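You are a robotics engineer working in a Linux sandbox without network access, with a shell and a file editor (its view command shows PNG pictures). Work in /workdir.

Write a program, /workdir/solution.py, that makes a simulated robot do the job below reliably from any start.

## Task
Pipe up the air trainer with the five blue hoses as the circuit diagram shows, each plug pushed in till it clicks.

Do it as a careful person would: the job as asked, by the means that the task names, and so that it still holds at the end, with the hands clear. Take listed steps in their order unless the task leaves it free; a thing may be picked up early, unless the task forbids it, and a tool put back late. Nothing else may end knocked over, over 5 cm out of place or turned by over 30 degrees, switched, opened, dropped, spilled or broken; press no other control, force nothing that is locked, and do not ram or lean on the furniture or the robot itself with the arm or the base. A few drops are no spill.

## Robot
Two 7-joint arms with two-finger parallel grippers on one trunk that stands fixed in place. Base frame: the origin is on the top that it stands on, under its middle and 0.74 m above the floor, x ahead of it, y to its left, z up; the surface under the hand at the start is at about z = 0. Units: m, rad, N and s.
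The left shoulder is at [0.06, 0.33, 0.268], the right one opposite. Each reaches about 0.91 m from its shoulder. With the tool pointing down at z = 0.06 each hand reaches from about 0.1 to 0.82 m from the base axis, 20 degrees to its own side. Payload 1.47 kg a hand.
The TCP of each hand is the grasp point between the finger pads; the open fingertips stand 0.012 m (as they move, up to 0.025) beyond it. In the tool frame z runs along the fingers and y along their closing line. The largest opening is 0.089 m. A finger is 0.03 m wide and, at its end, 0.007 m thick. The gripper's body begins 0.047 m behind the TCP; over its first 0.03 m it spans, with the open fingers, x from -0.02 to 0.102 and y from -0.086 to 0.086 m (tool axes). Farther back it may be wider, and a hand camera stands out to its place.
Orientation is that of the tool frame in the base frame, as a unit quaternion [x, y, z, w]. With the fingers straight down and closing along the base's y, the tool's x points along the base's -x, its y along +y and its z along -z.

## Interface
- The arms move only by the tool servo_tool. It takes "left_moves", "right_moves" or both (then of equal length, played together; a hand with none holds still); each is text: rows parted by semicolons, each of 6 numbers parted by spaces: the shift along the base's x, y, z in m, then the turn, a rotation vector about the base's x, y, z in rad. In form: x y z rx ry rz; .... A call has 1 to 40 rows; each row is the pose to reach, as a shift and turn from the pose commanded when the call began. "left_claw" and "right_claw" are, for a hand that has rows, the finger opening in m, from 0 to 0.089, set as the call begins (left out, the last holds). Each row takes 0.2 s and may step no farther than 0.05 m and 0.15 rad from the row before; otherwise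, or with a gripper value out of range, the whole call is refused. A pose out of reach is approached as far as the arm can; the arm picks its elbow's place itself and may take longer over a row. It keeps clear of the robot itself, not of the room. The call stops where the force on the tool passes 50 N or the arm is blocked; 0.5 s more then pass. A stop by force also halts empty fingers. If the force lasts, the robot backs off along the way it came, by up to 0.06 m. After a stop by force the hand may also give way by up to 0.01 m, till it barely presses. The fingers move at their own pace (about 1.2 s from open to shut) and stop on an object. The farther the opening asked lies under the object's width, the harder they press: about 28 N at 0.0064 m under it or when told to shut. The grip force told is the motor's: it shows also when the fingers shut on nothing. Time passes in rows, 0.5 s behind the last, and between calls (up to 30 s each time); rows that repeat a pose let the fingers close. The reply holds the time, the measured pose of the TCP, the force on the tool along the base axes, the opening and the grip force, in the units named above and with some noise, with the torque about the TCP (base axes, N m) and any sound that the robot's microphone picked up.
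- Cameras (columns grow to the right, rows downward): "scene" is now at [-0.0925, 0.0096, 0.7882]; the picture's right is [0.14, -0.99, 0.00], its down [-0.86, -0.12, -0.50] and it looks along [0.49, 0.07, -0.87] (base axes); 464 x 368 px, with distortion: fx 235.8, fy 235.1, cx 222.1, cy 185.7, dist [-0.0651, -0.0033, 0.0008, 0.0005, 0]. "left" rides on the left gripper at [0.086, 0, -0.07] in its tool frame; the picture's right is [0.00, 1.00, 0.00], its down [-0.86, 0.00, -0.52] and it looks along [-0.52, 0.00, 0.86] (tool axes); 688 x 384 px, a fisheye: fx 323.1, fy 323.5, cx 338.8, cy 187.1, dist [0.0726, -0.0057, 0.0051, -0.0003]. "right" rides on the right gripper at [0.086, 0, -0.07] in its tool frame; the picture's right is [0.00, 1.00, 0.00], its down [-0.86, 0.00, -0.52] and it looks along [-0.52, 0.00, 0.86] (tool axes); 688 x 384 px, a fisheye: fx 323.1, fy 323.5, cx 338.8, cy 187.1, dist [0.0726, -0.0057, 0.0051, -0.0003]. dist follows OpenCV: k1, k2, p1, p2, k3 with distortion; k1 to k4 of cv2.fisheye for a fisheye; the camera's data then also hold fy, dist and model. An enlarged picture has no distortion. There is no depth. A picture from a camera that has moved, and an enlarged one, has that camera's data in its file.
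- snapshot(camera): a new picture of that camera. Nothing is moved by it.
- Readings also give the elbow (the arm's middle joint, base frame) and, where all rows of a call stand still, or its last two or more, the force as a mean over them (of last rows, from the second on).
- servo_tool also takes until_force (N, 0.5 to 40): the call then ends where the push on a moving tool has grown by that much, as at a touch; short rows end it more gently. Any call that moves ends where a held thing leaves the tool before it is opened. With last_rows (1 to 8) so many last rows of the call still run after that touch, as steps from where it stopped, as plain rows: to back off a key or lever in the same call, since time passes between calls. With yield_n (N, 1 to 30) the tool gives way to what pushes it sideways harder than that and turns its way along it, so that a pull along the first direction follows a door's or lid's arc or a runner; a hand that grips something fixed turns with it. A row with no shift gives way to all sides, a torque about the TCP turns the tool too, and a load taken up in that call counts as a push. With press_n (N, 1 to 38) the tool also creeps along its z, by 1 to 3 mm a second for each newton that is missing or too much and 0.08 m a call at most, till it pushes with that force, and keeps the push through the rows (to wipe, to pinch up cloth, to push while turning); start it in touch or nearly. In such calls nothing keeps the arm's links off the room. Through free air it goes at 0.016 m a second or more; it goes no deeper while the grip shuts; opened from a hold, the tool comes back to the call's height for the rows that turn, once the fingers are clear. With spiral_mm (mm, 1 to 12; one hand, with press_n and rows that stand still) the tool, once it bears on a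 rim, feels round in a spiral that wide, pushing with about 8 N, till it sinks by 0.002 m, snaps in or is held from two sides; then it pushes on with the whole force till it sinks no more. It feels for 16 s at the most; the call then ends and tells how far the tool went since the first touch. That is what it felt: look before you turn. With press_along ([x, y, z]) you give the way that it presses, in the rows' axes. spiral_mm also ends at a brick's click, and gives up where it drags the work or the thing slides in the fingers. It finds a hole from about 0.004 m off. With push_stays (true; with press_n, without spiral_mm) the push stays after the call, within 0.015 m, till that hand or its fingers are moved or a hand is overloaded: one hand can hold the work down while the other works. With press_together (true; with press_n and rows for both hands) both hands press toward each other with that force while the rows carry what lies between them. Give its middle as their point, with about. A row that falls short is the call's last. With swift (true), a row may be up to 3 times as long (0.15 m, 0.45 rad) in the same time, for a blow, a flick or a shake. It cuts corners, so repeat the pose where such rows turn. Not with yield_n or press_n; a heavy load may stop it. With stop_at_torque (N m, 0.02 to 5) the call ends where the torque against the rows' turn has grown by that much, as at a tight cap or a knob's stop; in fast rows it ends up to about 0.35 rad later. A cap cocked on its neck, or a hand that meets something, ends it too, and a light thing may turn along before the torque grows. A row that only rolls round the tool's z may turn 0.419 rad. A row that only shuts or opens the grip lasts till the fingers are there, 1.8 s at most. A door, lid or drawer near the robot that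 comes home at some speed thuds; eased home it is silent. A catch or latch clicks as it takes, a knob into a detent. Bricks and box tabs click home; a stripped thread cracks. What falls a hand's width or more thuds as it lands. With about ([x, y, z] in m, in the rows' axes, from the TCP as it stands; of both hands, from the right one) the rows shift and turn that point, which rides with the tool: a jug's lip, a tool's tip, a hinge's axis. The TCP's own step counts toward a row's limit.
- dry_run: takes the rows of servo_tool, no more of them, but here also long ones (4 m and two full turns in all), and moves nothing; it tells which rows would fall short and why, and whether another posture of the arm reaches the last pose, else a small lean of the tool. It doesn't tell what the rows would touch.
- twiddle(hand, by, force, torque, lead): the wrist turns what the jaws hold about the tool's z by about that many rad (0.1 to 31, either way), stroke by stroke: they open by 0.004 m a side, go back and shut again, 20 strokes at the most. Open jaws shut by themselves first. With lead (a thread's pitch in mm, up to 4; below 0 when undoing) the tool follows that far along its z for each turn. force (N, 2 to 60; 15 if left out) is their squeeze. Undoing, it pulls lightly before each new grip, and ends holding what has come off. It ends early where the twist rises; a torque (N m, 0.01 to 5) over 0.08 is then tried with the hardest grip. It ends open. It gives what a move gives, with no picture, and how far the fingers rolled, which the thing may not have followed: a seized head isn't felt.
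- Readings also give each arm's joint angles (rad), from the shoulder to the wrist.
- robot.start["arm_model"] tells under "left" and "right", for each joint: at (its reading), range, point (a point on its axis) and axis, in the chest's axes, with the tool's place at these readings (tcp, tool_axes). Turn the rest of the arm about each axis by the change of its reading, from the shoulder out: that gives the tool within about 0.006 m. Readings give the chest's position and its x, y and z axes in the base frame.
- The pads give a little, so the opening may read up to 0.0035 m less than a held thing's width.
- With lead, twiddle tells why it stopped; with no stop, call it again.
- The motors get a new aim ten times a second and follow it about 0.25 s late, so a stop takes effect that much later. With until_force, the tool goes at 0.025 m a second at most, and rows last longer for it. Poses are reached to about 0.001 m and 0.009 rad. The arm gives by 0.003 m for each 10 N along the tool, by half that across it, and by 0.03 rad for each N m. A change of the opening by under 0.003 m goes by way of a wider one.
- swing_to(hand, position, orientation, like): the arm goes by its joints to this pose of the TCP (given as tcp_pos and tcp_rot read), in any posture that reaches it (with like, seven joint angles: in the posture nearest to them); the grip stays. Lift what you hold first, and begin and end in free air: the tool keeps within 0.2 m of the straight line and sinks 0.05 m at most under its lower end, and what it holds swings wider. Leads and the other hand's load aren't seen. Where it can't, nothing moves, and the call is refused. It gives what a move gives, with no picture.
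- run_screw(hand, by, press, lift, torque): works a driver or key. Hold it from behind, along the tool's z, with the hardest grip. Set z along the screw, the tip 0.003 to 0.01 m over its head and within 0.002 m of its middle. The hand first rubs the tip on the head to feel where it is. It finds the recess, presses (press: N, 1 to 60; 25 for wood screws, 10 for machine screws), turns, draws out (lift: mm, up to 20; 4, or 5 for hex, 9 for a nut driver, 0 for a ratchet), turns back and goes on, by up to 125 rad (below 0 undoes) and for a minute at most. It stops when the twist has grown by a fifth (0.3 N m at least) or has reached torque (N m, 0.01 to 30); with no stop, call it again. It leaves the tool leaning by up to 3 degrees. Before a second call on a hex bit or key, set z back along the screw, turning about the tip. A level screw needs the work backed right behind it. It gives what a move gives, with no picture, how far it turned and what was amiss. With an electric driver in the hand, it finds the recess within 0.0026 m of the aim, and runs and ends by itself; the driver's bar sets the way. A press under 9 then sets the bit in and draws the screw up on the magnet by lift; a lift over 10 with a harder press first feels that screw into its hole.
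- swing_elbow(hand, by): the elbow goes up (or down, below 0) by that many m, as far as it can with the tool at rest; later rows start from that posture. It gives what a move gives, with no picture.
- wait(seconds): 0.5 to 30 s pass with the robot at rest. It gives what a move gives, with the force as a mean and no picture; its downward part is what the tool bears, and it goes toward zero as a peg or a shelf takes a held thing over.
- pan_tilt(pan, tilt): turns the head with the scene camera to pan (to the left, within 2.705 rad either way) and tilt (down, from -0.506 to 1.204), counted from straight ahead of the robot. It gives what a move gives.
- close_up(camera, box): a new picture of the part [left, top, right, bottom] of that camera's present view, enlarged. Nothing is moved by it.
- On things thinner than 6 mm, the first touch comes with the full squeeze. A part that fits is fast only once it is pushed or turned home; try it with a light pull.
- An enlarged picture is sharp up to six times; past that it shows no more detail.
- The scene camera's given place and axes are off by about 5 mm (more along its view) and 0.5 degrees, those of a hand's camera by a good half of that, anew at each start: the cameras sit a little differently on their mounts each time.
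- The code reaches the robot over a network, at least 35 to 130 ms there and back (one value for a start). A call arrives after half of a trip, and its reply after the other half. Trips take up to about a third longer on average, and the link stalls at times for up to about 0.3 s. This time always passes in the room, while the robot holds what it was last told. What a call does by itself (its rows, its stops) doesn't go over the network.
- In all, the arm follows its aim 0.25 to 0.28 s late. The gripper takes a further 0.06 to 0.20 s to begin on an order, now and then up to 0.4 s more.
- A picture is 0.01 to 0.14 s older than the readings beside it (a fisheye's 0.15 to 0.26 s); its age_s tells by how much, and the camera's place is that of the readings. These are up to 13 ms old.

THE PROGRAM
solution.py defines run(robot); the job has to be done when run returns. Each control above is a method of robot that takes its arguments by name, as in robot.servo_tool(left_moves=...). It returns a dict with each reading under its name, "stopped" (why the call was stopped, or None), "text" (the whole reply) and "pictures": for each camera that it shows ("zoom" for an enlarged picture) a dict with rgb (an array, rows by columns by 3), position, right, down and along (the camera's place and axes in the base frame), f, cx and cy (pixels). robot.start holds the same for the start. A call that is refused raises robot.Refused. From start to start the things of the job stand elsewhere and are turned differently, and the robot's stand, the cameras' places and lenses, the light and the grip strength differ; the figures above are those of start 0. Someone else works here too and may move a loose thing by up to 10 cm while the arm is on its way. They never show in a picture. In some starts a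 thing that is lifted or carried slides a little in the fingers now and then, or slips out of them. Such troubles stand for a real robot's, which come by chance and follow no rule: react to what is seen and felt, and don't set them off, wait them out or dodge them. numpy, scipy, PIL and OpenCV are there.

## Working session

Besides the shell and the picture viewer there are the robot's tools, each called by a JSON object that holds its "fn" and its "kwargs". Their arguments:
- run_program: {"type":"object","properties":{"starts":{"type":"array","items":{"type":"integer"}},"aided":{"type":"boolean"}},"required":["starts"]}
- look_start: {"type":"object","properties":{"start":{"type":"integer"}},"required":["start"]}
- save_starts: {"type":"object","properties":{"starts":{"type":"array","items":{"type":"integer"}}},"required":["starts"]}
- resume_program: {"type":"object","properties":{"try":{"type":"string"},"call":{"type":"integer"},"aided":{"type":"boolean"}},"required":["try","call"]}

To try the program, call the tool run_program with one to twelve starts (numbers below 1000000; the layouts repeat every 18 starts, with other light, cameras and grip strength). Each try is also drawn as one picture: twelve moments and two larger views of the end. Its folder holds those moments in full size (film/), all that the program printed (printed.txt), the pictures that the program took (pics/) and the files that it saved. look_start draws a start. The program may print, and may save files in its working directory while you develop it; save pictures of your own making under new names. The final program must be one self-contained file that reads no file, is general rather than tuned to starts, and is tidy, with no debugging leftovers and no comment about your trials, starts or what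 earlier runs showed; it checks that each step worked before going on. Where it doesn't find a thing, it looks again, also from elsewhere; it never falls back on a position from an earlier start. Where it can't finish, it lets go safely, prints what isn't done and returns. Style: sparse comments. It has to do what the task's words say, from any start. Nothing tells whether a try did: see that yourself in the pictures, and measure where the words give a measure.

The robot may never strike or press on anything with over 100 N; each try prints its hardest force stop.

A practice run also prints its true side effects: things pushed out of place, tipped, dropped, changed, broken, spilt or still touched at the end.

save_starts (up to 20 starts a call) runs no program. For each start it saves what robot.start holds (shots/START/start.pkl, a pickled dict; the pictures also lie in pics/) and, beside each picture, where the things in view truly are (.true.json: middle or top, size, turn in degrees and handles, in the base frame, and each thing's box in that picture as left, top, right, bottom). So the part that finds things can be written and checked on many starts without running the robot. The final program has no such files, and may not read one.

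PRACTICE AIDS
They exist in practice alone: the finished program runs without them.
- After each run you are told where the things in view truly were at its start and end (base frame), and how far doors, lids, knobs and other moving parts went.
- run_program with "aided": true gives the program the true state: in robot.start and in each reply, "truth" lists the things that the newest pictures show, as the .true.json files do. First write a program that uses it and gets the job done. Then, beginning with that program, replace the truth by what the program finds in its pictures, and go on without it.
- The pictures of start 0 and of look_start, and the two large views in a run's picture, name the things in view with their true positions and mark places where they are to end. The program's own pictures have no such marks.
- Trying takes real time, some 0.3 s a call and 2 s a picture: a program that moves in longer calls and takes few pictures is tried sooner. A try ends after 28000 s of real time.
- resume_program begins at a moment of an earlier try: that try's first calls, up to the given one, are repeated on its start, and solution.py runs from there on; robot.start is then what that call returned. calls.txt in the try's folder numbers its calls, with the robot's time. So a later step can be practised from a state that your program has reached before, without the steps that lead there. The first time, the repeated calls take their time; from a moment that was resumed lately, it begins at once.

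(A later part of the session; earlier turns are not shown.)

```bash
cd /workdir && cat src/a_base.py src/b_arm.py
```

```text
"""Pipes up the air trainer as its circuit diagram shows.

The plugs lie flat and the ports face up, so each plug is picked up by its nut
with one hand and passed to the other, which takes the sleeve from behind and
pushes the plug in. The loose end of a hose is laid beside the trainer meanwhile.
"""
import contextlib
import itertools

import cv2
import numpy as np
from scipy import ndimage
from scipy.optimize import least_squares, minimize
from scipy.spatial import cKDTree
from scipy.spatial.transform import Rotation

UP = np.array([0.0, 0.0, 1.0])
SIDES = {"left": 1, "right": -1}

# The trainer, in its own frame: x away from the operator, y to the left.
PORTS = {
    "cylinder A": (0.075, 0.080), "cylinder B": (0.075, -0.070),
    "supply P1": (0.0, 0.135), "supply P2": (-0.050, 0.135),
    "main valve X": (0.0, 0.035), "main valve P": (0.0, -0.015),
    "main valve A": (0.0, -0.065), "main valve B": (0.0, -0.115),
    "button valve P": (-0.075, 0.050), "button valve A": (-0.075, 0.005),
}
LAYOUT, PORT_Z = np.array(list(PORTS.values())), 0.058
BOARD_HALF, PLATE_Z, BLOCK_Z = np.array([0.115, 0.17]), 0.015, 0.046
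BLOCKS = np.array([  # lowest and highest corner: cylinder, supply, main valve, button valve, red button
    [[0.050, -0.157, 0], [0.096, 0.105, BLOCK_Z]], [[-0.082, 0.113, 0], [0.035, 0.157, BLOCK_Z]],
    [[-0.027, -0.165, 0], [0.014, 0.057, BLOCK_Z]], [[-0.106, -0.088, 0], [-0.060, 0.072, BLOCK_Z]],
    [[-0.105, -0.085, 0], [-0.060, -0.040, 0.066]]])
CARD_HALF_WIDTH, CARD_HEIGHT, CARD_LEAN = 0.21, 0.265, 0.5

# A plug's frame has its origin between sleeve and nut, and x toward the tip.
PLUG_R, SLEEVE, NUT, TIP = 0.006, 0.020, 0.008, 0.020
SEATED_Z, PLUG_TOP = PORT_Z + NUT, PORT_Z + NUT + SLEEVE
HOSE_R, HOSE_LENGTH, TRACE_STEP = 0.002, 0.34, 0.005

FINGER_END = 0.0245
CAMERA_AT = np.array([0.086, 0.0, -0.07])
CAMERA_LOOK = np.array([-0.516, 0.0, 0.856])


class Trouble(Exception):
    """A step did not work."""


class NoWay(Trouble):
    """A hand has no free way to where it should go."""


# ---------------------------------------------------------------- geometry

def unit(v):
    v = np.asarray(v, float)
    return v / np.linalg.norm(v)


def heading(angle):
    return np.array([np.cos(angle), np.sin(angle), 0.0])


def bearing(v):
    return np.arctan2(v[1], v[0])


def wrap(angle):
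    return (angle + np.pi) % (2 * np.pi) - np.pi


def turn(vector):
    return cv2.Rodrigues(np.array(vector, float))[0]


def turn_of(matrix):
    return Rotation.from_matrix(matrix).as_rotvec()


def axes(z, toward_x):
    z = unit(z)
    x = unit(np.asarray(toward_x, float) - z * np.dot(toward_x, z))
    return np.column_stack([x, np.cross(z, x), z])


def pose(rotation, position):
    out = np.eye(4)
    out[:3, :3], out[:3, 3] = rotation, position
    return out


def flat_pose(x, y, yaw, z=0.0):
    return pose(turn(UP * yaw), [x, y, z])


def shifted(frame, by):
    return pose(frame[:3, :3], frame[:3, 3] + by)


def carry(frame, points):
    return np.asarray(points, float) @ frame[:3, :3].T + frame[:3, 3]


def inverse(frame):
    return np.linalg.inv(frame)


def between(a, b, share):
    spin = turn_of(b[:3, :3] @ a[:3, :3].T)
    return pose(turn(spin * share) @ a[:3, :3], a[:3, 3] + (b[:3, 3] - a[:3, 3]) * share)


def gap(a, b):
    """Distance and angle between two frames."""
    return (np.linalg.norm(a[:3, 3] - b[:3, 3]),
            np.linalg.norm(turn_of(b[:3, :3] @ a[:3, :3].T)))


def subdivide(way):
    """The frames after the first, with more of them in between."""
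    fine = []
    for a, b in zip(way, way[1:]):
        far, angle = gap(a, b)
        count = int(max(far / 0.05, angle / 0.25)) + 1
        fine += [between(a, b, (i + 1) / count) for i in range(count)]
    return fine


def lens(mount):
    """A hand camera's pose in its tool's frame; mount is how it differs from the nominal one."""
    return pose(axes(CAMERA_LOOK, [0, 1, 0]), CAMERA_AT) @ pose(turn(mount[3:]), mount[:3])


def looking_from(eye, target, top):
    """The tool's pose for a hand camera at eye that faces target, its picture's top toward top."""
    rotation = axes(np.subtract(target, eye), top) @ axes(CAMERA_LOOK, [1, 0, 0]).T
    return pose(rotation, eye - rotation @ CAMERA_AT)


class View:
    """A picture and its camera, at the given pose or else where the picture says."""

    def __init__(self, picture, camera=None):
        if camera is None:
            camera = pose(axes(picture["along"], picture["right"]), picture["position"])
        self.picture, self.rgb = picture, np.asarray(picture["rgb"])
        self.axes, self.eye = camera[:3, :3], camera[:3, 3]
        self.focal = np.array([picture["f"], picture.get("fy", picture["f"])])
        self.centre = np.array([picture["cx"], picture["cy"]]) - 0.5
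        self.fisheye = picture.get("model") == "fisheye"
        self.dist = np.asarray(picture.get("dist", np.zeros(5)), float)

    def project(self, points):
        local = (np.asarray(points, float) - self.eye) @ self.axes
        d = self.dist
        if self.fisheye:
            radius = np.hypot(local[..., 0], local[..., 1]) + 1e-12
            angle = np.arctan2(radius, local[..., 2])
            a2 = np.minimum(angle, 1.4) ** 2
            bent = angle * (1 + a2 * (d[0] + a2 * (d[1] + a2 * (d[2] + a2 * d[3]))))
            flat = local[..., :2] * (bent / radius)[..., None]
        else:
            flat = local[..., :2] / np.maximum(local[..., 2:], 1e-4)
            x, y = flat[..., 0], flat[..., 1]
            r2 = np.minimum(x * x + y * y, 2.5)
            k = 1 + r2 * (d[0] + r2 * (d[1] + r2 * d[4]))
            flat = np.stack([x * k + 2 * d[2] * x * y + d[3] * (r2 + 2 * x * x),
                             y * k + 2 * d[3] * x * y + d[2] * (r2 + 2 * y * y)], -1)
        return flat * self.focal + self.centre

    def sees(self, points, margin=0):
        uv = self.project(points)
        size = np.array(self.rgb.shape[1::-1]) - 1
        return np.all((uv >= margin) & (uv <= size - margin), -1)

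    def box_round(self, points):
        """A square part of the picture that holds the points."""
        uv = self.project(points).reshape(-1, 2)
        size = np.array(self.rgb.shape[1::-1])
        side = min(np.ptp(uv, axis=0).max(), size.min())
        corner = np.clip((uv.min(0) + uv.max(0) - side) / 2, 0, size - side)
        return [int(v) for v in (*corner, *(corner + side))]


class Sheet:
    """A view redrawn on the x-y plane of a frame; rows run along y, columns along x."""

    def __init__(self, view, frame, half, cell):
        self.frame, self.cell = frame, cell
        self.middle = np.round(np.asarray(half) / cell).astype(int)
        cols, rows = np.meshgrid(np.arange(2 * self.middle[0] + 1), np.arange(2 * self.middle[1] + 1))
        self.points = self.point(np.stack([cols, rows], -1))
        uv = view.project(self.points).astype(np.float32)
        self.rgb = cv2.remap(view.rgb, uv[..., 0], uv[..., 1], cv2.INTER_LINEAR,
                             borderMode=cv2.BORDER_REPLICATE).astype(np.float32)
        self.seen = view.sees(self.points)

    def point(self, cells):
        local = (np.asarray(cells, float) - self.middle) * self.cell
        return local @ self.frame[:3, :2].T + self.frame[:3, 3]

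    def cell_of(self, points):
        return (np.asarray(points) - self.frame[:3, 3]) @ self.frame[:3, :2] / self.cell + self.middle

    def read(self, image, points):
        return sample(image, self.cell_of(points))


def sample(image, uv):
    return ndimage.map_coordinates(image, [uv[..., 1], uv[..., 0]], order=1, mode="nearest")


# ---------------------------------------------------------------- arms

HAND_BALLS = np.array([
    [0, 0, -0.245, 0.055], [0, 0, -0.195, 0.048], [0, 0, -0.15, 0.046],
    [0, 0.018, -0.11, 0.04], [0, -0.018, -0.11, 0.04], [-0.038, 0, -0.097, 0.027],
    [0, 0.03, -0.068, 0.028], [0, -0.03, -0.068, 0.028],
    [0, 0.048, -0.035, 0.02], [0, -0.048, -0.035, 0.02], [0, 0, -0.005, 0.024],
    [0.09, 0, -0.081, 0.021], [0.06, 0, -0.103, 0.012]])
ARM_RADII = np.array([0.07, 0.08, 0.115, 0.085, 0.07, 0.06, 0.07])
BALL_RADII = np.concatenate([ARM_RADII, HAND_BALLS[:, 3]])
ELBOW, FINGERS = 2, len(ARM_RADII) + 10
MOST_FOLDED, MOST_RAKED = 3.01, -1.2


class Chain:
    """An arm's kinematics, from the model that the robot gives."""

    def __init__(self, model, chest):
        self.zero = np.array(model["at"])
        self.limits = np.array(model["range"]) + [0.07, -0.07]
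        self.points = carry(chest, model["point"])
        self.axes = np.array([chest[:3, :3] @ unit(a) for a in model["axis"]])
        tool = Rotation.from_matrix(np.array(model["tool_axes"]).T).as_matrix()
        self.tool = chest @ pose(tool, model["tcp"])
        self.shoulder = self.points[0]

    def forward(self, joints):
        rotation, shift = np.eye(3), np.zeros(3)
        points, lines = np.empty((7, 3)), np.empty((7, 3))
        for i, (point, axis) in enumerate(zip(self.points, self.axes)):
            points[i], lines[i] = rotation @ point + shift, rotation @ axis
            rotation = rotation @ turn(axis * (joints[i] - self.zero[i]))
            shift = points[i] - rotation @ point
        return pose(rotation, shift) @ self.tool, points, lines

    def solve(self, target, seed, swivel=None):
        """Joints that reach target from seed, the third one near swivel if given; else None."""
        joints = np.array(seed, float)
        for step in range(50):
            tool, points, lines = self.forward(joints)
            error = np.concatenate([target[:3, 3] - tool[:3, 3],
                                    0.3 * cv2.Rodrigues(target[:3, :3] @ tool[:3, :3].T)[0].ravel()])
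            jacobian = np.vstack([np.cross(lines, tool[:3, 3] - points).T, 0.3 * lines.T])
            back = jacobian.T @ np.linalg.inv(jacobian @ jacobian.T + 2e-5 * np.eye(6))
            pull = np.zeros(7)
            if swivel is not None and step < 35:
                pull[2] = swivel - joints[2]
            change = back @ (error - jacobian @ pull) + pull
            joints = np.clip(joints + change * min(1, 0.5 / (np.abs(change).max() + 1e-9)), *self.limits.T)
            if np.abs(change).max() < 2e-3:
                break
        return joints if np.linalg.norm(error) < 1.5e-3 else None

    def posture(self, target, swivel=0.0):
        """The elbow-up joints for target, or None."""
        out = bearing(carry(target, [0, 0, -0.2]) - self.shoulder)
        seed = np.array([out * self.axes[0][2], -0.3, 0, 2.2, 0, 1.2, 0])
        tool = self.forward(seed)[0]
        spin = tool[:3, :3].T @ axes(tool[:3, 2], target[:3, 0])
        roll = np.arctan2(spin[1, 0], spin[0, 0]) * np.sign(self.axes[6] @ self.tool[:3, 2])
        for start in (roll, -np.sign(roll) * 2.7):
            seed[6] = np.clip(start, *self.limits[6])
            joints = self.solve(target, seed, swivel)
            if joints is not None and abs(joints[4]) < 2.2 and joints[5] > 0.15:
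                return joints
        return None

    def balls(self, joints):
        tool, points, _ = self.forward(joints)
        shoulder, elbow, wrist = points[0], points[3], points[4]
        upper = [shoulder + (elbow - shoulder) * s for s in (0.35, 0.7, 1)]
        fore = [elbow + (wrist - elbow) * s for s in (0.25, 0.5, 0.75, 1)]
        return np.vstack([upper, fore, carry(tool, HAND_BALLS[:, :3])])


class Room:
    """What the arms have to keep clear of."""

    def __init__(self, table):
        self.near, self.far, self.right, self.left = table
        self.board = None
        self.card = None

    def off_board(self, points):
        local = carry(inverse(self.board), points)
        return np.linalg.norm(np.maximum(np.abs(local[..., :2]) - BOARD_HALF, 0), axis=-1)

    def off_card(self, points):
        x, y, z = np.moveaxis(carry(inverse(self.card), points), -1, 0)
        outside = [np.abs(y) - CARD_HALF_WIDTH, z - CARD_HEIGHT,
                   z * np.sin(CARD_LEAN) - x * np.cos(CARD_LEAN)]
        return np.linalg.norm(np.maximum(outside, 0), axis=0)

    def off_edge(self, points):
        x, y = points[..., 0], points[..., 1]
        return np.min([x - self.near, self.far - x, y - self.right, self.left - y], axis=0)

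    def off_parts(self, points):
        """How far points lie from the trainer's blocks and ports."""
        local = carry(inverse(self.board), points)[..., None, :]
        blocks = np.linalg.norm(local - np.clip(local, BLOCKS[:, 0], BLOCKS[:, 1]), axis=-1)
        ports = np.hypot(np.maximum(np.linalg.norm(local[..., :2] - LAYOUT, axis=-1) - 0.008, 0),
                         np.maximum(local[..., 2] - PORT_Z, 0))
        return np.minimum(blocks.min(-1), ports.min(-1))

    def ground(self, points):
        """The height of what is under points, as if all ports held plugs."""
        local = carry(inverse(self.board), points)[..., None, :2]
        blocks = np.all((local > BLOCKS[:, 0, :2]) & (local < BLOCKS[:, 1, :2]), -1) * BLOCKS[:, 1, 2]
        plugs = (np.linalg.norm(local - LAYOUT, axis=-1) < 0.01) * PLUG_TOP
        return np.max([blocks.max(-1), plugs.max(-1), (self.off_board(points) < 0.001) * PLATE_Z], axis=0)

    def clearance(self, points, radii, board_top):
        x, y, z = points.T
        room = [self.left + 0.01 - y, self.far + 0.01 - x, z + 0.02,
                np.hypot(np.maximum(np.abs(x + 0.02) - 0.03, 0), y) - 0.035]
        if self.board is not None:
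            room += [np.hypot(self.off_board(points), np.maximum(z - board_top, 0)), self.off_parts(points)]
        if self.card is not None:
            room.append(self.off_card(points))
        return (np.min(room, axis=0) - radii).min()


class Arm:
    def __init__(self, job, name):
        self.job, self.name, self.side = job, name, SIDES[name]
        start = job.robot.start
        chest = pose(np.array(start["chest axes"]).T, start["chest position"])
        self.chain = Chain(start["arm_model"][name], chest)
        self.mount = np.zeros(6)
        self.other = None
        self.held = None
        self.leash = None

    def reading(self, what):
        return np.asarray(self.job.readings[f"{self.name}_{what}"], float)

    @property
    def pose(self):
        return pose(Rotation.from_quat(self.reading("tcp_rot")).as_matrix(), self.reading("tcp_pos"))

    @property
    def joints(self):
        return self.reading("joint angles")

    @property
    def width(self):
        return float(self.reading("grip_width"))

    @property
    def overhang(self):
        """How far the held plug is from the fingers' ends, along its hose."""
        return np.linalg.norm(self.held[:3, 3] - UP * FINGER_END)

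    def clearance(self, joints, board_top=PLATE_Z, with_other=True):
        balls = self.chain.balls(joints)
        least = self.job.room.clearance(balls, BALL_RADII, board_top)
        hand, radii = balls[len(ARM_RADII):], HAND_BALLS[:, 3]
        for chain in (self.chain, self.other.chain):
            column = np.clip(hand, chain.shoulder * [1, 1, 0], chain.shoulder)
            least = min(least, (np.linalg.norm(hand - column, axis=1) - radii).min() - 0.075)
        if self.leash is not None:
            least = min(least, HOSE_LENGTH - 0.015 - self.overhang - np.linalg.norm(balls[FINGERS] - self.leash))
        if with_other:
            apart = np.linalg.norm(balls[:, None] - self.other.chain.balls(self.other.joints), axis=2)
            least = min(least, (apart - BALL_RADII - BALL_RADII[:, None]).min())
        return least

    def postures(self, target):
        """Elbow-up joints for target, short of the joints' ends; by the wall, with the elbow leaning away."""
        def crowding(joints):
            return max(self.chain.balls(joints)[ELBOW, 1] + 0.15 - self.job.room.left, 0)

        upright = self.chain.posture(target)
        if upright is None or upright[3] > MOST_FOLDED:
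            return []
        leaning = (self.chain.posture(target, swivel) for swivel in (0.6, -0.6, 1.1, -1.1))
        options = (joints for joints in itertools.chain([upright], leaning)
                   if joints is not None and joints[1] > MOST_RAKED and crowding(joints) < 0.015)
        return sorted(options, key=crowding) if crowding(upright) else options

    def posture(self, target, *then, margin=0.005, **how):
        """Joints for target from which the straight way through the further frames is free; else None."""
        for joints in self.postures(target):
            if self.clearance(joints, **how) > margin and self.is_free(then, joints, margin, **how):
                return joints
        return None

    def is_free(self, frames, joints, margin=0.0, **how):
        for frame in subdivide([self.chain.forward(joints)[0], *frames]):
            joints = self.chain.solve(frame, joints)
            if joints is None or self.clearance(joints, **how) < margin:
                return False
        return True

    def move(self, *frames, claw=None, step=0.04, rest=0, **options):
        """Goes straight through frames, easing in and out, and stands for rest rows."""
        way = [self.pose, *(frames or [self.pose])]
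        marks = np.cumsum([0] + [max(far / step, angle / (3.3 * step), 1e-6)
                                 for far, angle in map(gap, way, way[1:])])
        count = int(np.ceil(marks[-1] + 2)) if marks[-1] > 2 else int(np.ceil(marks[-1]))
        pace = np.minimum(np.minimum(np.arange(1, count + 1), np.arange(count, 0, -1)) / 3, 1)
        goals = []
        for mark in np.cumsum(pace) / pace.sum() * marks[-1]:
            i = min(np.searchsorted(marks, mark), len(way) - 1) - 1
            goals.append(between(way[i], way[i + 1], (mark - marks[i]) / (marks[i + 1] - marks[i])))
        goals += [goals[-1]] * rest
        base, heard = way[0], ""
        if claw is not None:
            options[self.name + "_claw"] = claw
        while goals:
            rows = []
            while goals and len(rows) < 40 and gap(base, goals[0])[1] < 2.8:
                last = goals.pop(0)
                rows.append([*(last[:3, 3] - base[:3, 3]), *turn_of(last[:3, :3] @ base[:3, :3].T)])
            text = "; ".join(" ".join(f"{v:.5f}" for v in row) for row in rows)
            reply = self.job.call("servo_tool", **{self.name + "_moves": text}, **options)
            heard += reply["text"]
            if reply["stopped"]:
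                break
            base = last
        return {"stopped": reply["stopped"], "text": heard}

    def go(self, *frames, **options):
        """As move, but the last frame has to be reached."""
        stopped = self.move(*frames, **options)["stopped"]
        far, angle = gap(self.pose, frames[-1])
        if stopped or far > 0.012 or angle > 0.08:
            raise Trouble(f"the {self.name} hand ended {far:.3f} m and {angle:.2f} rad short ({stopped})")

    def settle_on(self, frame, within=0.0005):
        for _ in range(3):
            far, angle = gap(self.pose, frame)
            if far < within and angle < 0.01:
                return
            self.move(frame, rest=2)

    def grip(self, opening):
        self.move(claw=opening)
        return self.width

    def swing(self, target, joints):
        """Goes to target by the joints; False if the robot finds no way."""
        try:
            reply = self.job.call("swing_to", hand=self.name, position=target[:3, 3].tolist(), like=joints.tolist(),
                                  orientation=Rotation.from_matrix(target[:3, :3]).as_quat().tolist())
        except Trouble:
            return False
        dbg_swing(self, joints)
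        if reply["stopped"]:
            raise Trouble(f"the {self.name} arm was stopped ({reply['stopped']})")
        return True

    def glide(self, *frames, **options):
        """As go, for long ways: the elbow is set anew wherever it drifts aside or nears something."""
        way = subdivide([self.pose, *frames])
        while way:
            joints, leg = self.joints, []
            first, floor = joints[2], min(self.clearance(joints) - 0.003, 0.01)
            while way and joints is not None and abs(joints[2] - first) < 0.4 and self.clearance(joints) > floor:
                leg.append(way.pop(0))
                joints = self.chain.solve(leg[-1], joints)
            self.go(*leg, **options)
            better = self.posture(leg[-1], *way[:2], margin=0.0) if way else None
            if better is not None and np.abs(better - self.joints).max() > 0.3:
                self.follow(self.route(leg[-1], better, PLATE_Z) or [], leg[-1])

    def route(self, target, goal, board_top):
        """A list of joints that leads freely to goal, over raised places if need be."""
        start = self.joints
        floor = min(0.008, self.clearance(start, board_top) - 0.003, self.clearance(goal, board_top) - 0.003)

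        def free(a, b):
            steps = np.linspace(a, b, int(np.abs(b - a).max() / 0.12) + 3)
            lowest = min(self.chain.forward(q)[0][2, 3] for q in (a, b)) - 0.03
            return all(self.clearance(q, board_top) > floor and self.chain.forward(q)[0][2, 3] > lowest
                       for q in steps)

        def raised(frame, joints):
            toward = (self.job.home(self)[:3, 3] - frame[:3, 3]) * [1, 1, 0]
            lifts = [UP * 0.12, UP * 0.2 + toward * 0.5, toward + UP * max(0.4 - frame[2, 3], 0)]
            solved = [self.chain.solve(shifted(frame, lift), joints, goal[2]) for lift in lifts]
            return [[]] + [[q] for q in solved if q is not None]

        pairs = itertools.product(enumerate(raised(self.pose, start)), enumerate(raised(target, goal)))
        for (_, first), (_, second) in sorted(pairs, key=lambda p: p[0][0] + p[1][0]):
            stops = [start, *first, *second, goal]
            if all(map(free, stops, stops[1:])):
                return stops[1:]
        return None

    def follow(self, stops, target):
        """Swings through the stops, in shorter pieces where the robot declines a long one."""
        for joints in stops:
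            frame = target if joints is stops[-1] else self.chain.forward(joints)[0]
            if not self.swing(frame, joints):
                pieces = np.linspace(self.joints, joints, 4)[1:-1]
                if not (all(self.swing(self.chain.forward(q)[0], q) for q in pieces) and self.swing(frame, joints)):
                    return False
        return True

    def travel(self, *targets, then=(), board_top=0.14, margin=0.0):
        """Goes to the first of the targets that has a free way, in a posture fit for the frames that follow."""
        for target in targets:
            goal = self.posture(target, *then, margin=margin)
            stops = None if goal is None else self.route(target, goal, board_top)
            if stops and self.follow(stops, target):
                return
        raise NoWay(f"the {self.name} hand has no free way to {np.round(targets[0][:3, 3], 2)}")

    def view(self, picture):
        return View(picture, self.pose @ lens(self.mount))

    def look(self, points=None):
        """A picture from the hand at rest; an enlarged one of the points, if given."""
        self.job.call("wait", seconds=0.5)
        if points is None:
            return self.view(self.job.call("snapshot", camera=self.name)["pictures"][self.name])
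        box = self.view(self.job.robot.start["pictures"][self.name]).box_round(points)
        return self.view(self.job.call("close_up", camera=self.name, box=box)["pictures"]["zoom"])
```

```bash
cd /workdir && cat src/c_board.py src/d_plugs.py src/d_thicket.py
```

```text
# ---------------------------------------------------------------- table, trainer and diagram

DIAGRAM_SCALE, DIAGRAM_MIDDLE = 1.08, 0.143


def blueness(rgb):
    rgb = np.asarray(rgb, np.float32)
    return (rgb[..., 2] - rgb[..., 0]) / (rgb[..., 2] + rgb[..., 0] + 30)


def greenness(rgb):
    rgb = np.asarray(rgb, np.float32)
    return (2 * rgb[..., 1] - rgb[..., 0] - rgb[..., 2]) / (rgb.sum(-1) + 30)


def peaks(score, floor, size):
    top = (score == cv2.dilate(score, np.ones((size, size), np.uint8))) & (score > floor)
    cells = np.argwhere(top)
    return cells[np.argsort(-score[top])][:, ::-1]


def find_table(view):
    """The green top's near, far, right and left edges."""
    sheet = Sheet(view, flat_pose(0.35, 0, 0), (0.6, 0.9), 0.004)
    green = cv2.GaussianBlur(greenness(sheet.rgb), (0, 0), 1)
    level = np.percentile(green[sheet.seen], [20, 90]).mean()
    mask = ndimage.binary_opening((green > level) & sheet.seen, iterations=3)
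    points = sheet.points[mask]
    if len(points) < 5000:
        raise Trouble("the table is not in view")
    return (*np.percentile(points[:, 0], [0.2, 99.8]), *np.percentile(points[:, 1], [0.2, 99.8]))


def find_rings(sheet, hole, rim, floor):
    """The middles of blue rings round a hole that is not blue."""
    blue = blueness(sheet.rgb)
    reach = int(rim[1] / sheet.cell) + 1
    y, x = np.mgrid[-reach:reach + 1, -reach:reach + 1] * sheet.cell
    radius, sector = np.hypot(x, y), np.floor(np.arctan2(y, x) / (np.pi / 3)) % 6

    def mean(mask):
        return cv2.filter2D(blue, -1, (mask / mask.sum()).astype(np.float32))

    arcs = [mean((radius > rim[0]) & (radius < rim[1]) & (sector == k)) for k in range(6)]
    score = (np.min(arcs, axis=0) - mean(radius < hole)) * sheet.seen
    return peaks(score.astype(np.float32), floor, 2 * reach + 1)[:30]


def match_layout(found, tolerance, scales=(0.95, 1.05)):
    """Matches 2-D points with the ports: {port index: point index}, and their similarity."""
    points, model = found @ [1, 1j], LAYOUT @ [1, 1j]
    best = (0, None, None)
    for i, j in itertools.permutations(range(len(points)), 2):
        for a, b in itertools.combinations(range(len(model)), 2):
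            factor = (points[j] - points[i]) / (model[b] - model[a])
            if scales[0] < abs(factor) < scales[1] and abs(model[b] - model[a]) > 0.09:
                offset = points[i] - factor * model[a]
                misses = np.abs((factor * model + offset)[:, None] - points)
                score = np.maximum(1 - (misses.min(1) / tolerance) ** 2, 0).sum()
                if score > best[0]:
                    pairs = {k: int(row.argmin()) for k, row in enumerate(misses) if row.min() < tolerance}
                    best = (score, pairs, (offset, factor))
    return best[1] or {}, best[2]


def port_points(board):
    return carry(board, np.column_stack([LAYOUT, np.full(len(LAYOUT), PORT_Z)]))


def find_board(view, around, half=(0.26, 0.36), least=7):
    """The trainer's rough pose, or None."""
    sheet = Sheet(view, flat_pose(*around, 0, PORT_Z), half, 0.0008)
    rings = sheet.point(find_rings(sheet, 0.0028, (0.0042, 0.0068), 0.03))
    pairs, fit = match_layout(rings[:, :2], 0.006)
    if len(pairs) < least:
        return None
    return flat_pose(fit[0].real, fit[0].imag, np.angle(fit[1]))


def centre_hole(view, guess):
    """The middle of a port's mouth near guess, or None if its rim is not seen whole."""
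    blue = blueness(view.rgb)
    spokes = np.array([heading(a) for a in np.linspace(0, 2 * np.pi, 36, endpoint=False)])
    radii = np.arange(0.0015, 0.0065, 0.0001)
    design = np.column_stack([spokes[:, :2], np.ones(len(spokes))])
    middle = np.array(guess, float)
    for _ in range(4):
        profile = sample(blue, view.project(middle + spokes[:, None] * radii[:, None]))
        rise = np.maximum(np.gradient(profile, axis=1), 0) ** 2 + 1e-12
        rim = rise @ radii / rise.sum(1)
        fit = np.linalg.lstsq(design, rim, rcond=None)[0]
        middle[:2] += fit[:2]
    round_enough = np.std(design @ fit - rim) < 0.0004 and 0.0034 < fit[2] < 0.0048
    return middle if round_enough and view.sees(middle, 6) else None


def sight_ports(view, board):
    """{port index: pixel} for the open ports in a hand camera's view."""
    sheet = Sheet(view, shifted(board, UP * PORT_Z), BOARD_HALF + 0.03, 0.0006)
    rings = sheet.point(find_rings(sheet, 0.0028, (0.0044, 0.0066), 0.05))
    pairs, _ = match_layout(rings[:, :2], 0.003)
    holes = {k: centre_hole(view, rings[i]) for k, i in pairs.items()}
    expected = port_points(board)
    return {k: view.project(hole) for k, hole in holes.items()
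            if hole is not None and np.linalg.norm(hole - expected[k]) < 0.03}


def fit_survey(sightings, board):
    """The trainer's pose and both hand cameras' mounts, from (hand, tool, picture, pixels) sightings."""
    def unpack(x):
        return flat_pose(*x[:3]), dict(zip(SIDES, x[3:].reshape(2, 6)))

    def misses(x):
        frame, mounts = unpack(x)
        ports = port_points(frame)
        seen = [(View(picture, tool @ lens(mounts[hand])).project(ports[list(pixels)]) - list(pixels.values()))
                / picture["f"] for hand, tool, picture, pixels in sightings]
        return np.concatenate([np.concatenate(seen).ravel(), x[3:] * 0.2]) * 1000

    start = np.concatenate([board[:2, 3], [bearing(board[:3, 0])], np.zeros(12)])
    fit = least_squares(misses, start, loss="soft_l1", x_scale=1e-3)
    return *unpack(fit.x), np.median(np.abs(fit.fun))


def diagram_face(card):
    """The drawing's frame, laid out like the trainer's: x up the card, y to the left."""
    return card @ pose(turn([0, CARD_LEAN - np.pi / 2, 0]), [0, 0, 0]) @ flat_pose(DIAGRAM_MIDDLE, 0, 0)


def read_diagram(view, guess):
    """The card's pose and the pairs of ports that its lines join, or None."""
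    sheet = Sheet(view, diagram_face(guess), (0.24, 0.36), 0.0008)
    cells = find_rings(sheet, 0.006, (0.0088, 0.013), 0.02)
    pairs, _ = match_layout((cells - sheet.middle) * sheet.cell, 0.012, (0.85, 1.35))
    if len(pairs) < 8:
        return None
    pixels = view.project(sheet.point(cells[list(pairs.values())]))
    drawn = np.column_stack([LAYOUT * DIAGRAM_SCALE, np.zeros(len(LAYOUT))])

    def misses(x):
        return (view.project(carry(diagram_face(flat_pose(*x)), drawn[list(pairs)])) - pixels).ravel()

    card = flat_pose(*least_squares(misses, [*guess[:2, 3], 0], loss="soft_l1").x)
    sheet = Sheet(view, diagram_face(card), (0.125, 0.185), 0.0006)
    blue = cv2.GaussianBlur(blueness(sheet.rgb), (0, 0), 1)
    paper, ink = np.percentile(blue, [50, 99])
    circles = sheet.cell_of(carry(sheet.frame, drawn))
    apart = np.linalg.norm(sheet.cell_of(sheet.points)[..., None, :] - circles, axis=-1) * sheet.cell
    for share in (0.5, 0.35, 0.65):
        lines, count = ndimage.label((blue > paper + share * (ink - paper)) & (apart.min(-1) > 0.016),
                                     np.ones((3, 3)))
        ends = [np.flatnonzero(apart[lines == k].min(0) < 0.018) for k in range(1, count + 1)]
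        joined = [pair for pair in ends if len(pair) == 2]
        if sorted(k for pair in joined for k in pair) == list(range(len(PORTS))):
            return card, [tuple(list(PORTS)[k] for k in pair) for pair in joined]
    return None


# ---------------------------------------------------------------- plugs and hoses

def ramp(value, low, high):
    return np.clip((value - low) / (high - low), 0, 1)


def surface(stations, radii, across=7):
    """Samples of a round part: place along the axis, across the line of sight and toward the eye."""
    side = np.linspace(-0.92, 0.92, across)
    return np.array([[x, r * s, r * np.sqrt(1 - s * s)] for x, r in zip(stations, radii) for s in side])


SHAPES = {
    "sleeve": surface(np.linspace(-0.0195, -0.0005, 11), [0.004, 0.0055] + [PLUG_R] * 9),
    "metal": surface(np.linspace(0.0005, 0.0195, 11), [0.0054] * 4 + [0.0028] * 7, 5),
    "hose": surface(np.linspace(-0.028, -0.021, 5), [0.0013] * 5, 3),
}


class Tones:
    """How much each pixel of a view looks like a plug's sleeve, its metal or a hose."""

    def __init__(self, view):
        self.view = view
        rgb = view.rgb.astype(np.float32)
        green, light = cv2.GaussianBlur(greenness(rgb), (0, 0), 0.8), rgb.mean(-1)
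        table = green > 0.75 * np.percentile(green, 90)
        shade = (cv2.GaussianBlur(light * table, (0, 0), 30) + 0.01 * np.median(light[table])) / (
            cv2.GaussianBlur(table.astype(np.float32), (0, 0), 30) + 0.01)
        hose = ramp(blueness(rgb) - np.median(blueness(rgb[table])), 0.08, 0.36)
        green /= np.median(green[table])
        sleeve = ramp(green, 0.8, 0.3) * ramp(light / shade, 0.9, 0.55) * (1 - hose)
        metal = ramp(green, 0.9, 0.35) * ramp(light / shade, 0.42, 0.68) * (1 - hose)
        self.maps = {"sleeve": sleeve, "metal": metal, "hose": hose}

    def read(self, what, points):
        return sample(self.maps[what], self.view.project(points))

    def match(self, centres, ways):
        """For plugs at centres that point along ways: how well sleeve, metal and hose fit."""
        across = np.cross(ways, self.view.eye - centres)
        across /= np.linalg.norm(across, axis=-1, keepdims=True)
        basis = np.stack([ways, across, np.cross(across, ways)], -2)
        return np.array([self.read(what, centres[..., None, :] + shape @ basis).mean(-1)
                         for what, shape in SHAPES.items()])

    def refine(self, plug):
        """The best fit of a lying plug near plug, or None if it is poor."""
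        def parts(x):
            return self.match(np.array([x[0], x[1], PLUG_R]), heading(x[2]))

        start = np.array([*plug[:2, 3], bearing(plug[:3, 0])])
        simplex = start + np.vstack([np.zeros(3), np.diag([0.002, 0.002, 0.15])])
        best = minimize(lambda x: -parts(x) @ [2, 1, 0.4], start, method="Nelder-Mead",
                        options={"initial_simplex": simplex, "xatol": 1e-4, "fatol": 1e-4}).x
        plug = flat_pose(*best, PLUG_R)
        beside = [self.read("sleeve", carry(plug, [[x, y, 0] for x in (-0.015, -0.01, -0.005)])).mean()
                  for y in (-0.011, 0.011)]
        return plug if np.all(parts(best) > [0.6, 0.2, 0.35]) and min(beside) < 0.5 else None

    def plugs(self, around, half):
        """The plugs that lie within half of around."""
        sheet = Sheet(self.view, flat_pose(*around[:2], 0, PLUG_R), half, 0.001)
        dark, hose = (self.read(what, sheet.points).astype(np.float32) * sheet.seen for what in ("sleeve", "hose"))
        blobs = cv2.GaussianBlur(dark, (0, 0), 4) - cv2.GaussianBlur(dark, (0, 0), 12)
        near_hose = cv2.dilate(hose, np.ones((37, 37), np.uint8)) > 0.6
        bulky = cv2.dilate(cv2.erode(cv2.blur(dark, (5, 5)), np.ones((21, 21))), np.ones((29, 29))) > 0.3
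        ways = np.array([heading(a) for a in np.linspace(-np.pi, np.pi, 36, endpoint=False)])
        found = []
        for spot in sheet.point(peaks(blobs * near_hose * ~bulky, 0.25, 11)[:30]):
            centres = spot + ways * SLEEVE / 2
            fits = np.prod(self.match(centres, ways), axis=0)
            best = np.argmax(fits)
            plug = self.refine(flat_pose(*centres[best, :2], bearing(ways[best]))) if fits[best] > 0.02 else None
            if plug is not None and all(gap(plug, other)[0] > 0.008 for other in found):
                found.append(plug)
        return found

    def follow(self, plug):
        """The course of the hose behind a lying plug, a point every TRACE_STEP."""
        course = [carry(plug, [-SLEEVE, 0, HOSE_R - PLUG_R])]
        angle, bends = bearing(-plug[:3, 0]), np.linspace(-0.6, 0.6, 25)
        reach = np.linspace(0.003, 0.012, 4)[:, None]
        while len(course) * TRACE_STEP < 1.2 * HOSE_LENGTH:
            ways = np.array([heading(angle + bend) for bend in bends])
            blue = self.read("hose", course[-1] + ways[:, None] * reach)
            best = np.argmax(blue.mean(1) - 0.4 * bends ** 2)
            if blue[best].max() < 0.4 or not self.view.sees(course[-1]):
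                break
            angle += bends[best]
            course.append(course[-1] + ways[best] * TRACE_STEP)
        return np.array(course)

    def clutter(self, frame, xs, ys, kinds=SHAPES):
        """Whether anything shows at these places of a frame."""
        points = carry(frame, [[x, y, 0] for x in xs for y in ys])
        return max(self.read(what, points).max() for what in kinds) > 0.7


def rim(x, radius, side):
    """Points on the upper (side 1) or lower arc of a circle round the plug's axis."""
    return [[x, radius * np.sin(a), side * radius * np.cos(a)] for a in np.linspace(-0.8, 0.8, 7)]


def outline_score(view, plugs):
    """How well the ends of sleeve and tip fall on edges, for plug poses seen from above their axis."""
    facing = np.sign(carry(inverse(plugs[0]), view.eye)[0])
    rims = [(1.0, rim(TIP, 0.002, -facing)), (1.0, rim(0, PLUG_R, 1)), (1.0, rim(-SLEEVE, 0.0043, facing)),
            (0.7 * (facing < 0), rim(-SLEEVE, HOSE_R, 1))]
    rims += [(-0.5, rim(x, PLUG_R, 1)) for x in (-0.002, -0.004, -0.007, -0.010)]
    weights, points = map(np.array, zip(*rims))
    points = np.einsum("nij,rpj->nrpi", plugs[:, :3, :3], points) + plugs[:, None, None, :3, 3]
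    blur = 0.00015 * view.focal[0] / np.linalg.norm(plugs[0, :3, 3] - view.eye)
    tone = cv2.GaussianBlur(np.log(view.rgb.astype(np.float32) + 12), (0, 0), blur)
    edge = np.linalg.norm(np.gradient(tone, axis=0), axis=-1) * blur
    return sample(edge / (edge + 0.08), view.project(points)).mean(-1) @ weights


def pitched(plug, moves):
    """The plug moved within its x-z plane by rows of (x, z, pitch)."""
    frames = np.tile(np.eye(4), (len(moves), 1, 1))
    frames[:, :3, :3] = Rotation.from_rotvec(moves[:, 2:] * [0, 1, 0]).as_matrix()
    frames[:, [0, 2], 3] = moves[:, :2]
    return plug @ frames


def fit_held(views, plug):
    """Where a plug really sits between flat fingers that should hold it at plug, and the fit's score."""
    best, reach = np.zeros(3), np.array([0.006, 0.005, 0.25])
    for count in (27, 11, 9):
        steps = np.linspace(-1, 1, count)
        moves = best + np.array(list(itertools.product(steps, repeat=3))) * reach
        score = sum(outline_score(view, pitched(plug, moves)) for view in views)
        score -= ((moves / [0.012, 0.012, 0.6]) ** 2).sum(1)
        best, reach = moves[np.argmax(score)], reach * 3 / count
    return pitched(plug, best[None])[0], score.max() / len(views)


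# ---------------------------------------------------------------- hoses in space

BENDS = np.array([bend * heading(2 * np.pi * k / count)[:2]
                  for bend, count in ((0, 1), (0.12, 6), (0.32, 8), (0.65, 10)) for k in range(count)])
ASKEW = np.array([0.48, 0.6, 0.64])


def plug_top(port):
    return port + UP * (PLUG_TOP - PORT_Z)


def past_fingers(view):
    """Where a hand camera's view shows the room, not the shut fingers or the picture's rim."""
    rows, cols = np.indices(view.rgb.shape[:2])
    u, v = (cols - view.centre[0]) / view.focal[0], (rows - view.centre[1]) / view.focal[1]
    clear = (v < 0.07) | (np.abs(u) > 0.066 + 0.2 * v + 1.2 * np.maximum(v - 0.3, 0))
    return np.pad(clear[2:-2, 2:-2], 2).astype(np.float32)


def sure_part(course, proof):
    """A traced course as far as the views bear it out."""
    weak = np.flatnonzero(np.convolve(proof, np.ones(5) / 5, "valid") < 0.17)
    count = weak[0] + 2 if len(weak) else len(proof)
    while count and proof[count - 1] < 0.25:
        count -= 1
    return course[:count + 1]


class Thicket:
    """The hoses on and round the trainer, traced through several views of the hands' cameras."""

    def __init__(self, views):
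        self.views = views
        self.blue = [cv2.GaussianBlur(blueness(view.rgb), (0, 0), 0.7) for view in views]
        self.clear = [past_fingers(view) for view in views]
        self.known = np.zeros((0, 3))

    def evidence(self, points, ways):
        """How well the views agree that a tube runs through points along ways."""
        total, count = np.zeros(len(points)), np.zeros(len(points))
        for view, blue, clear in zip(self.views, self.blue, self.clear):
            across = np.cross(ways, view.eye - points)
            across *= 2.2 * HOSE_R / (np.linalg.norm(across, axis=-1, keepdims=True) + 1e-9)
            middle = view.project(points)
            aside = view.project(points + across) - middle
            core, one, other = sample(blue, np.array([middle, middle + aside, middle - aside]))
            seen = sample(clear, middle)
            total += seen * ramp(core, 0.2, 0.45) * np.tanh(np.maximum(core - (one + other) / 2 + 0.03, 0) / 0.25)
            count += seen
        return (total / np.maximum(count + 0.3, 3.5)) ** 2

    def trace(self, start, way, length=HOSE_LENGTH, goal=None):
        """The likeliest course of a tube that leaves start along way; and each step's evidence."""
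        cost = 0.5 * (BENDS ** 2).sum(1)
        ways = np.array([unit([*bend, 0.5]) for bend in BENDS]) @ axes(way, ASKEW).T
        courses, scores, proofs = np.tile(start, (len(ways), 1, 1)), -cost, np.zeros((len(ways), 0))
        for left in np.arange(length - TRACE_STEP, -1e-6, -TRACE_STEP):
            first = np.cross(ways, ASKEW)
            first /= np.linalg.norm(first, axis=1, keepdims=True)
            parent = np.repeat(np.arange(len(ways)), len(BENDS))
            ways = (ways[:, None] + BENDS @ np.stack([first, np.cross(ways, first)], 1)).reshape(-1, 3)
            ways /= np.linalg.norm(ways, axis=1, keepdims=True)
            points = courses[parent, -1] + ways * TRACE_STEP
            proof = self.evidence(points, ways)
            scores = scores[parent] + proof - np.resize(cost, len(parent))
            if goal is not None:
                scores -= 100 * np.maximum(np.linalg.norm(points - goal, axis=1) - left - 0.01, 0)
            order = np.argsort(-scores)
            cells = np.round(np.column_stack([points / 0.002, ways / 0.4]))[order] @ 301.0 ** np.arange(6)
            keep = order[np.sort(np.unique(cells, return_index=True)[1])[:300]]
            courses, points, ways = courses[parent[keep]], points[keep, None], ways[keep]
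            again = (np.linalg.norm(courses[:, :-3] - points, axis=-1) < 0.0035).any(1)
            scores = scores[keep] - again * proof[keep]
            proofs = np.column_stack([proofs[parent[keep]], proof[keep]])
            courses = np.concatenate([courses, points], 1)
        return courses[np.argmax(scores)], proofs[np.argmax(scores)]

    def is_open(self, port):
        """Whether a port is in view and no tube rises from where its plug would end."""
        top = plug_top(port)
        seen = sum(sample(clear, view.project([top]))[0] for view, clear in zip(self.views, self.clear))
        return seen > 3.5 and self.trace(top, UP, 0.015)[1].mean() < 0.28

    def learn(self, one, other):
        """Notes the course of the hose between two ports, and blots it out of the views."""
        ends = [plug_top(port) for port in (one, other)]
        traces = [self.trace(start, UP, goal=goal) for start, goal in (ends, ends[::-1])]
        course, proof = max(traces, key=lambda trace: trace[1].sum())
        sure = np.flatnonzero(proof > 0.25)
        self.known = np.vstack([self.known, course[sure + 1]])
        for view, clear in zip(self.views, self.clear):
            pixels = np.round(view.project(course)).astype(int).tolist()
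            for i in sure:
                cv2.line(clear, pixels[i], pixels[i + 1], 0, 5)

    def leaving(self, port):
        """The course of the hose that is plugged into port, from its far end on."""
        return sure_part(*self.trace(plug_top(port), UP))[::-1]

    def stray(self, board, plugged):
        """The course of a hose that lies on the trainer and comes out of none of the plugged ports, or None."""
        grid = carry(board, np.mgrid[-0.12:0.12:0.003, -0.175:0.175:0.003, 0.017:0.08:0.003].reshape(3, -1).T)
        grid = grid[cKDTree(np.vstack([self.known, port_points(board)])).query(grid)[0] > 0.016]
        ways = np.array([heading(angle) for angle in np.arange(4) * np.pi / 4])
        proofs = np.array([self.evidence(grid, way) for way in ways])
        for _ in range(4):
            way, i = np.unravel_index(np.argmax(proofs), proofs.shape)
            course = sure_part(*self.trace(grid[i], ways[way]))
            if len(course) > 2:
                course = sure_part(*self.trace(course[-1], unit(course[-3] - course[-1])))
            rooted = any(np.linalg.norm(course - plug_top(port), axis=1).min() < 0.008 for port in plugged)
            if len(course) * TRACE_STEP > 0.5 * HOSE_LENGTH and not rooted:
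                return course
            proofs[:, cKDTree(np.vstack([course, grid[i]])).query(grid)[0] < 0.016] = 0
        return None
```

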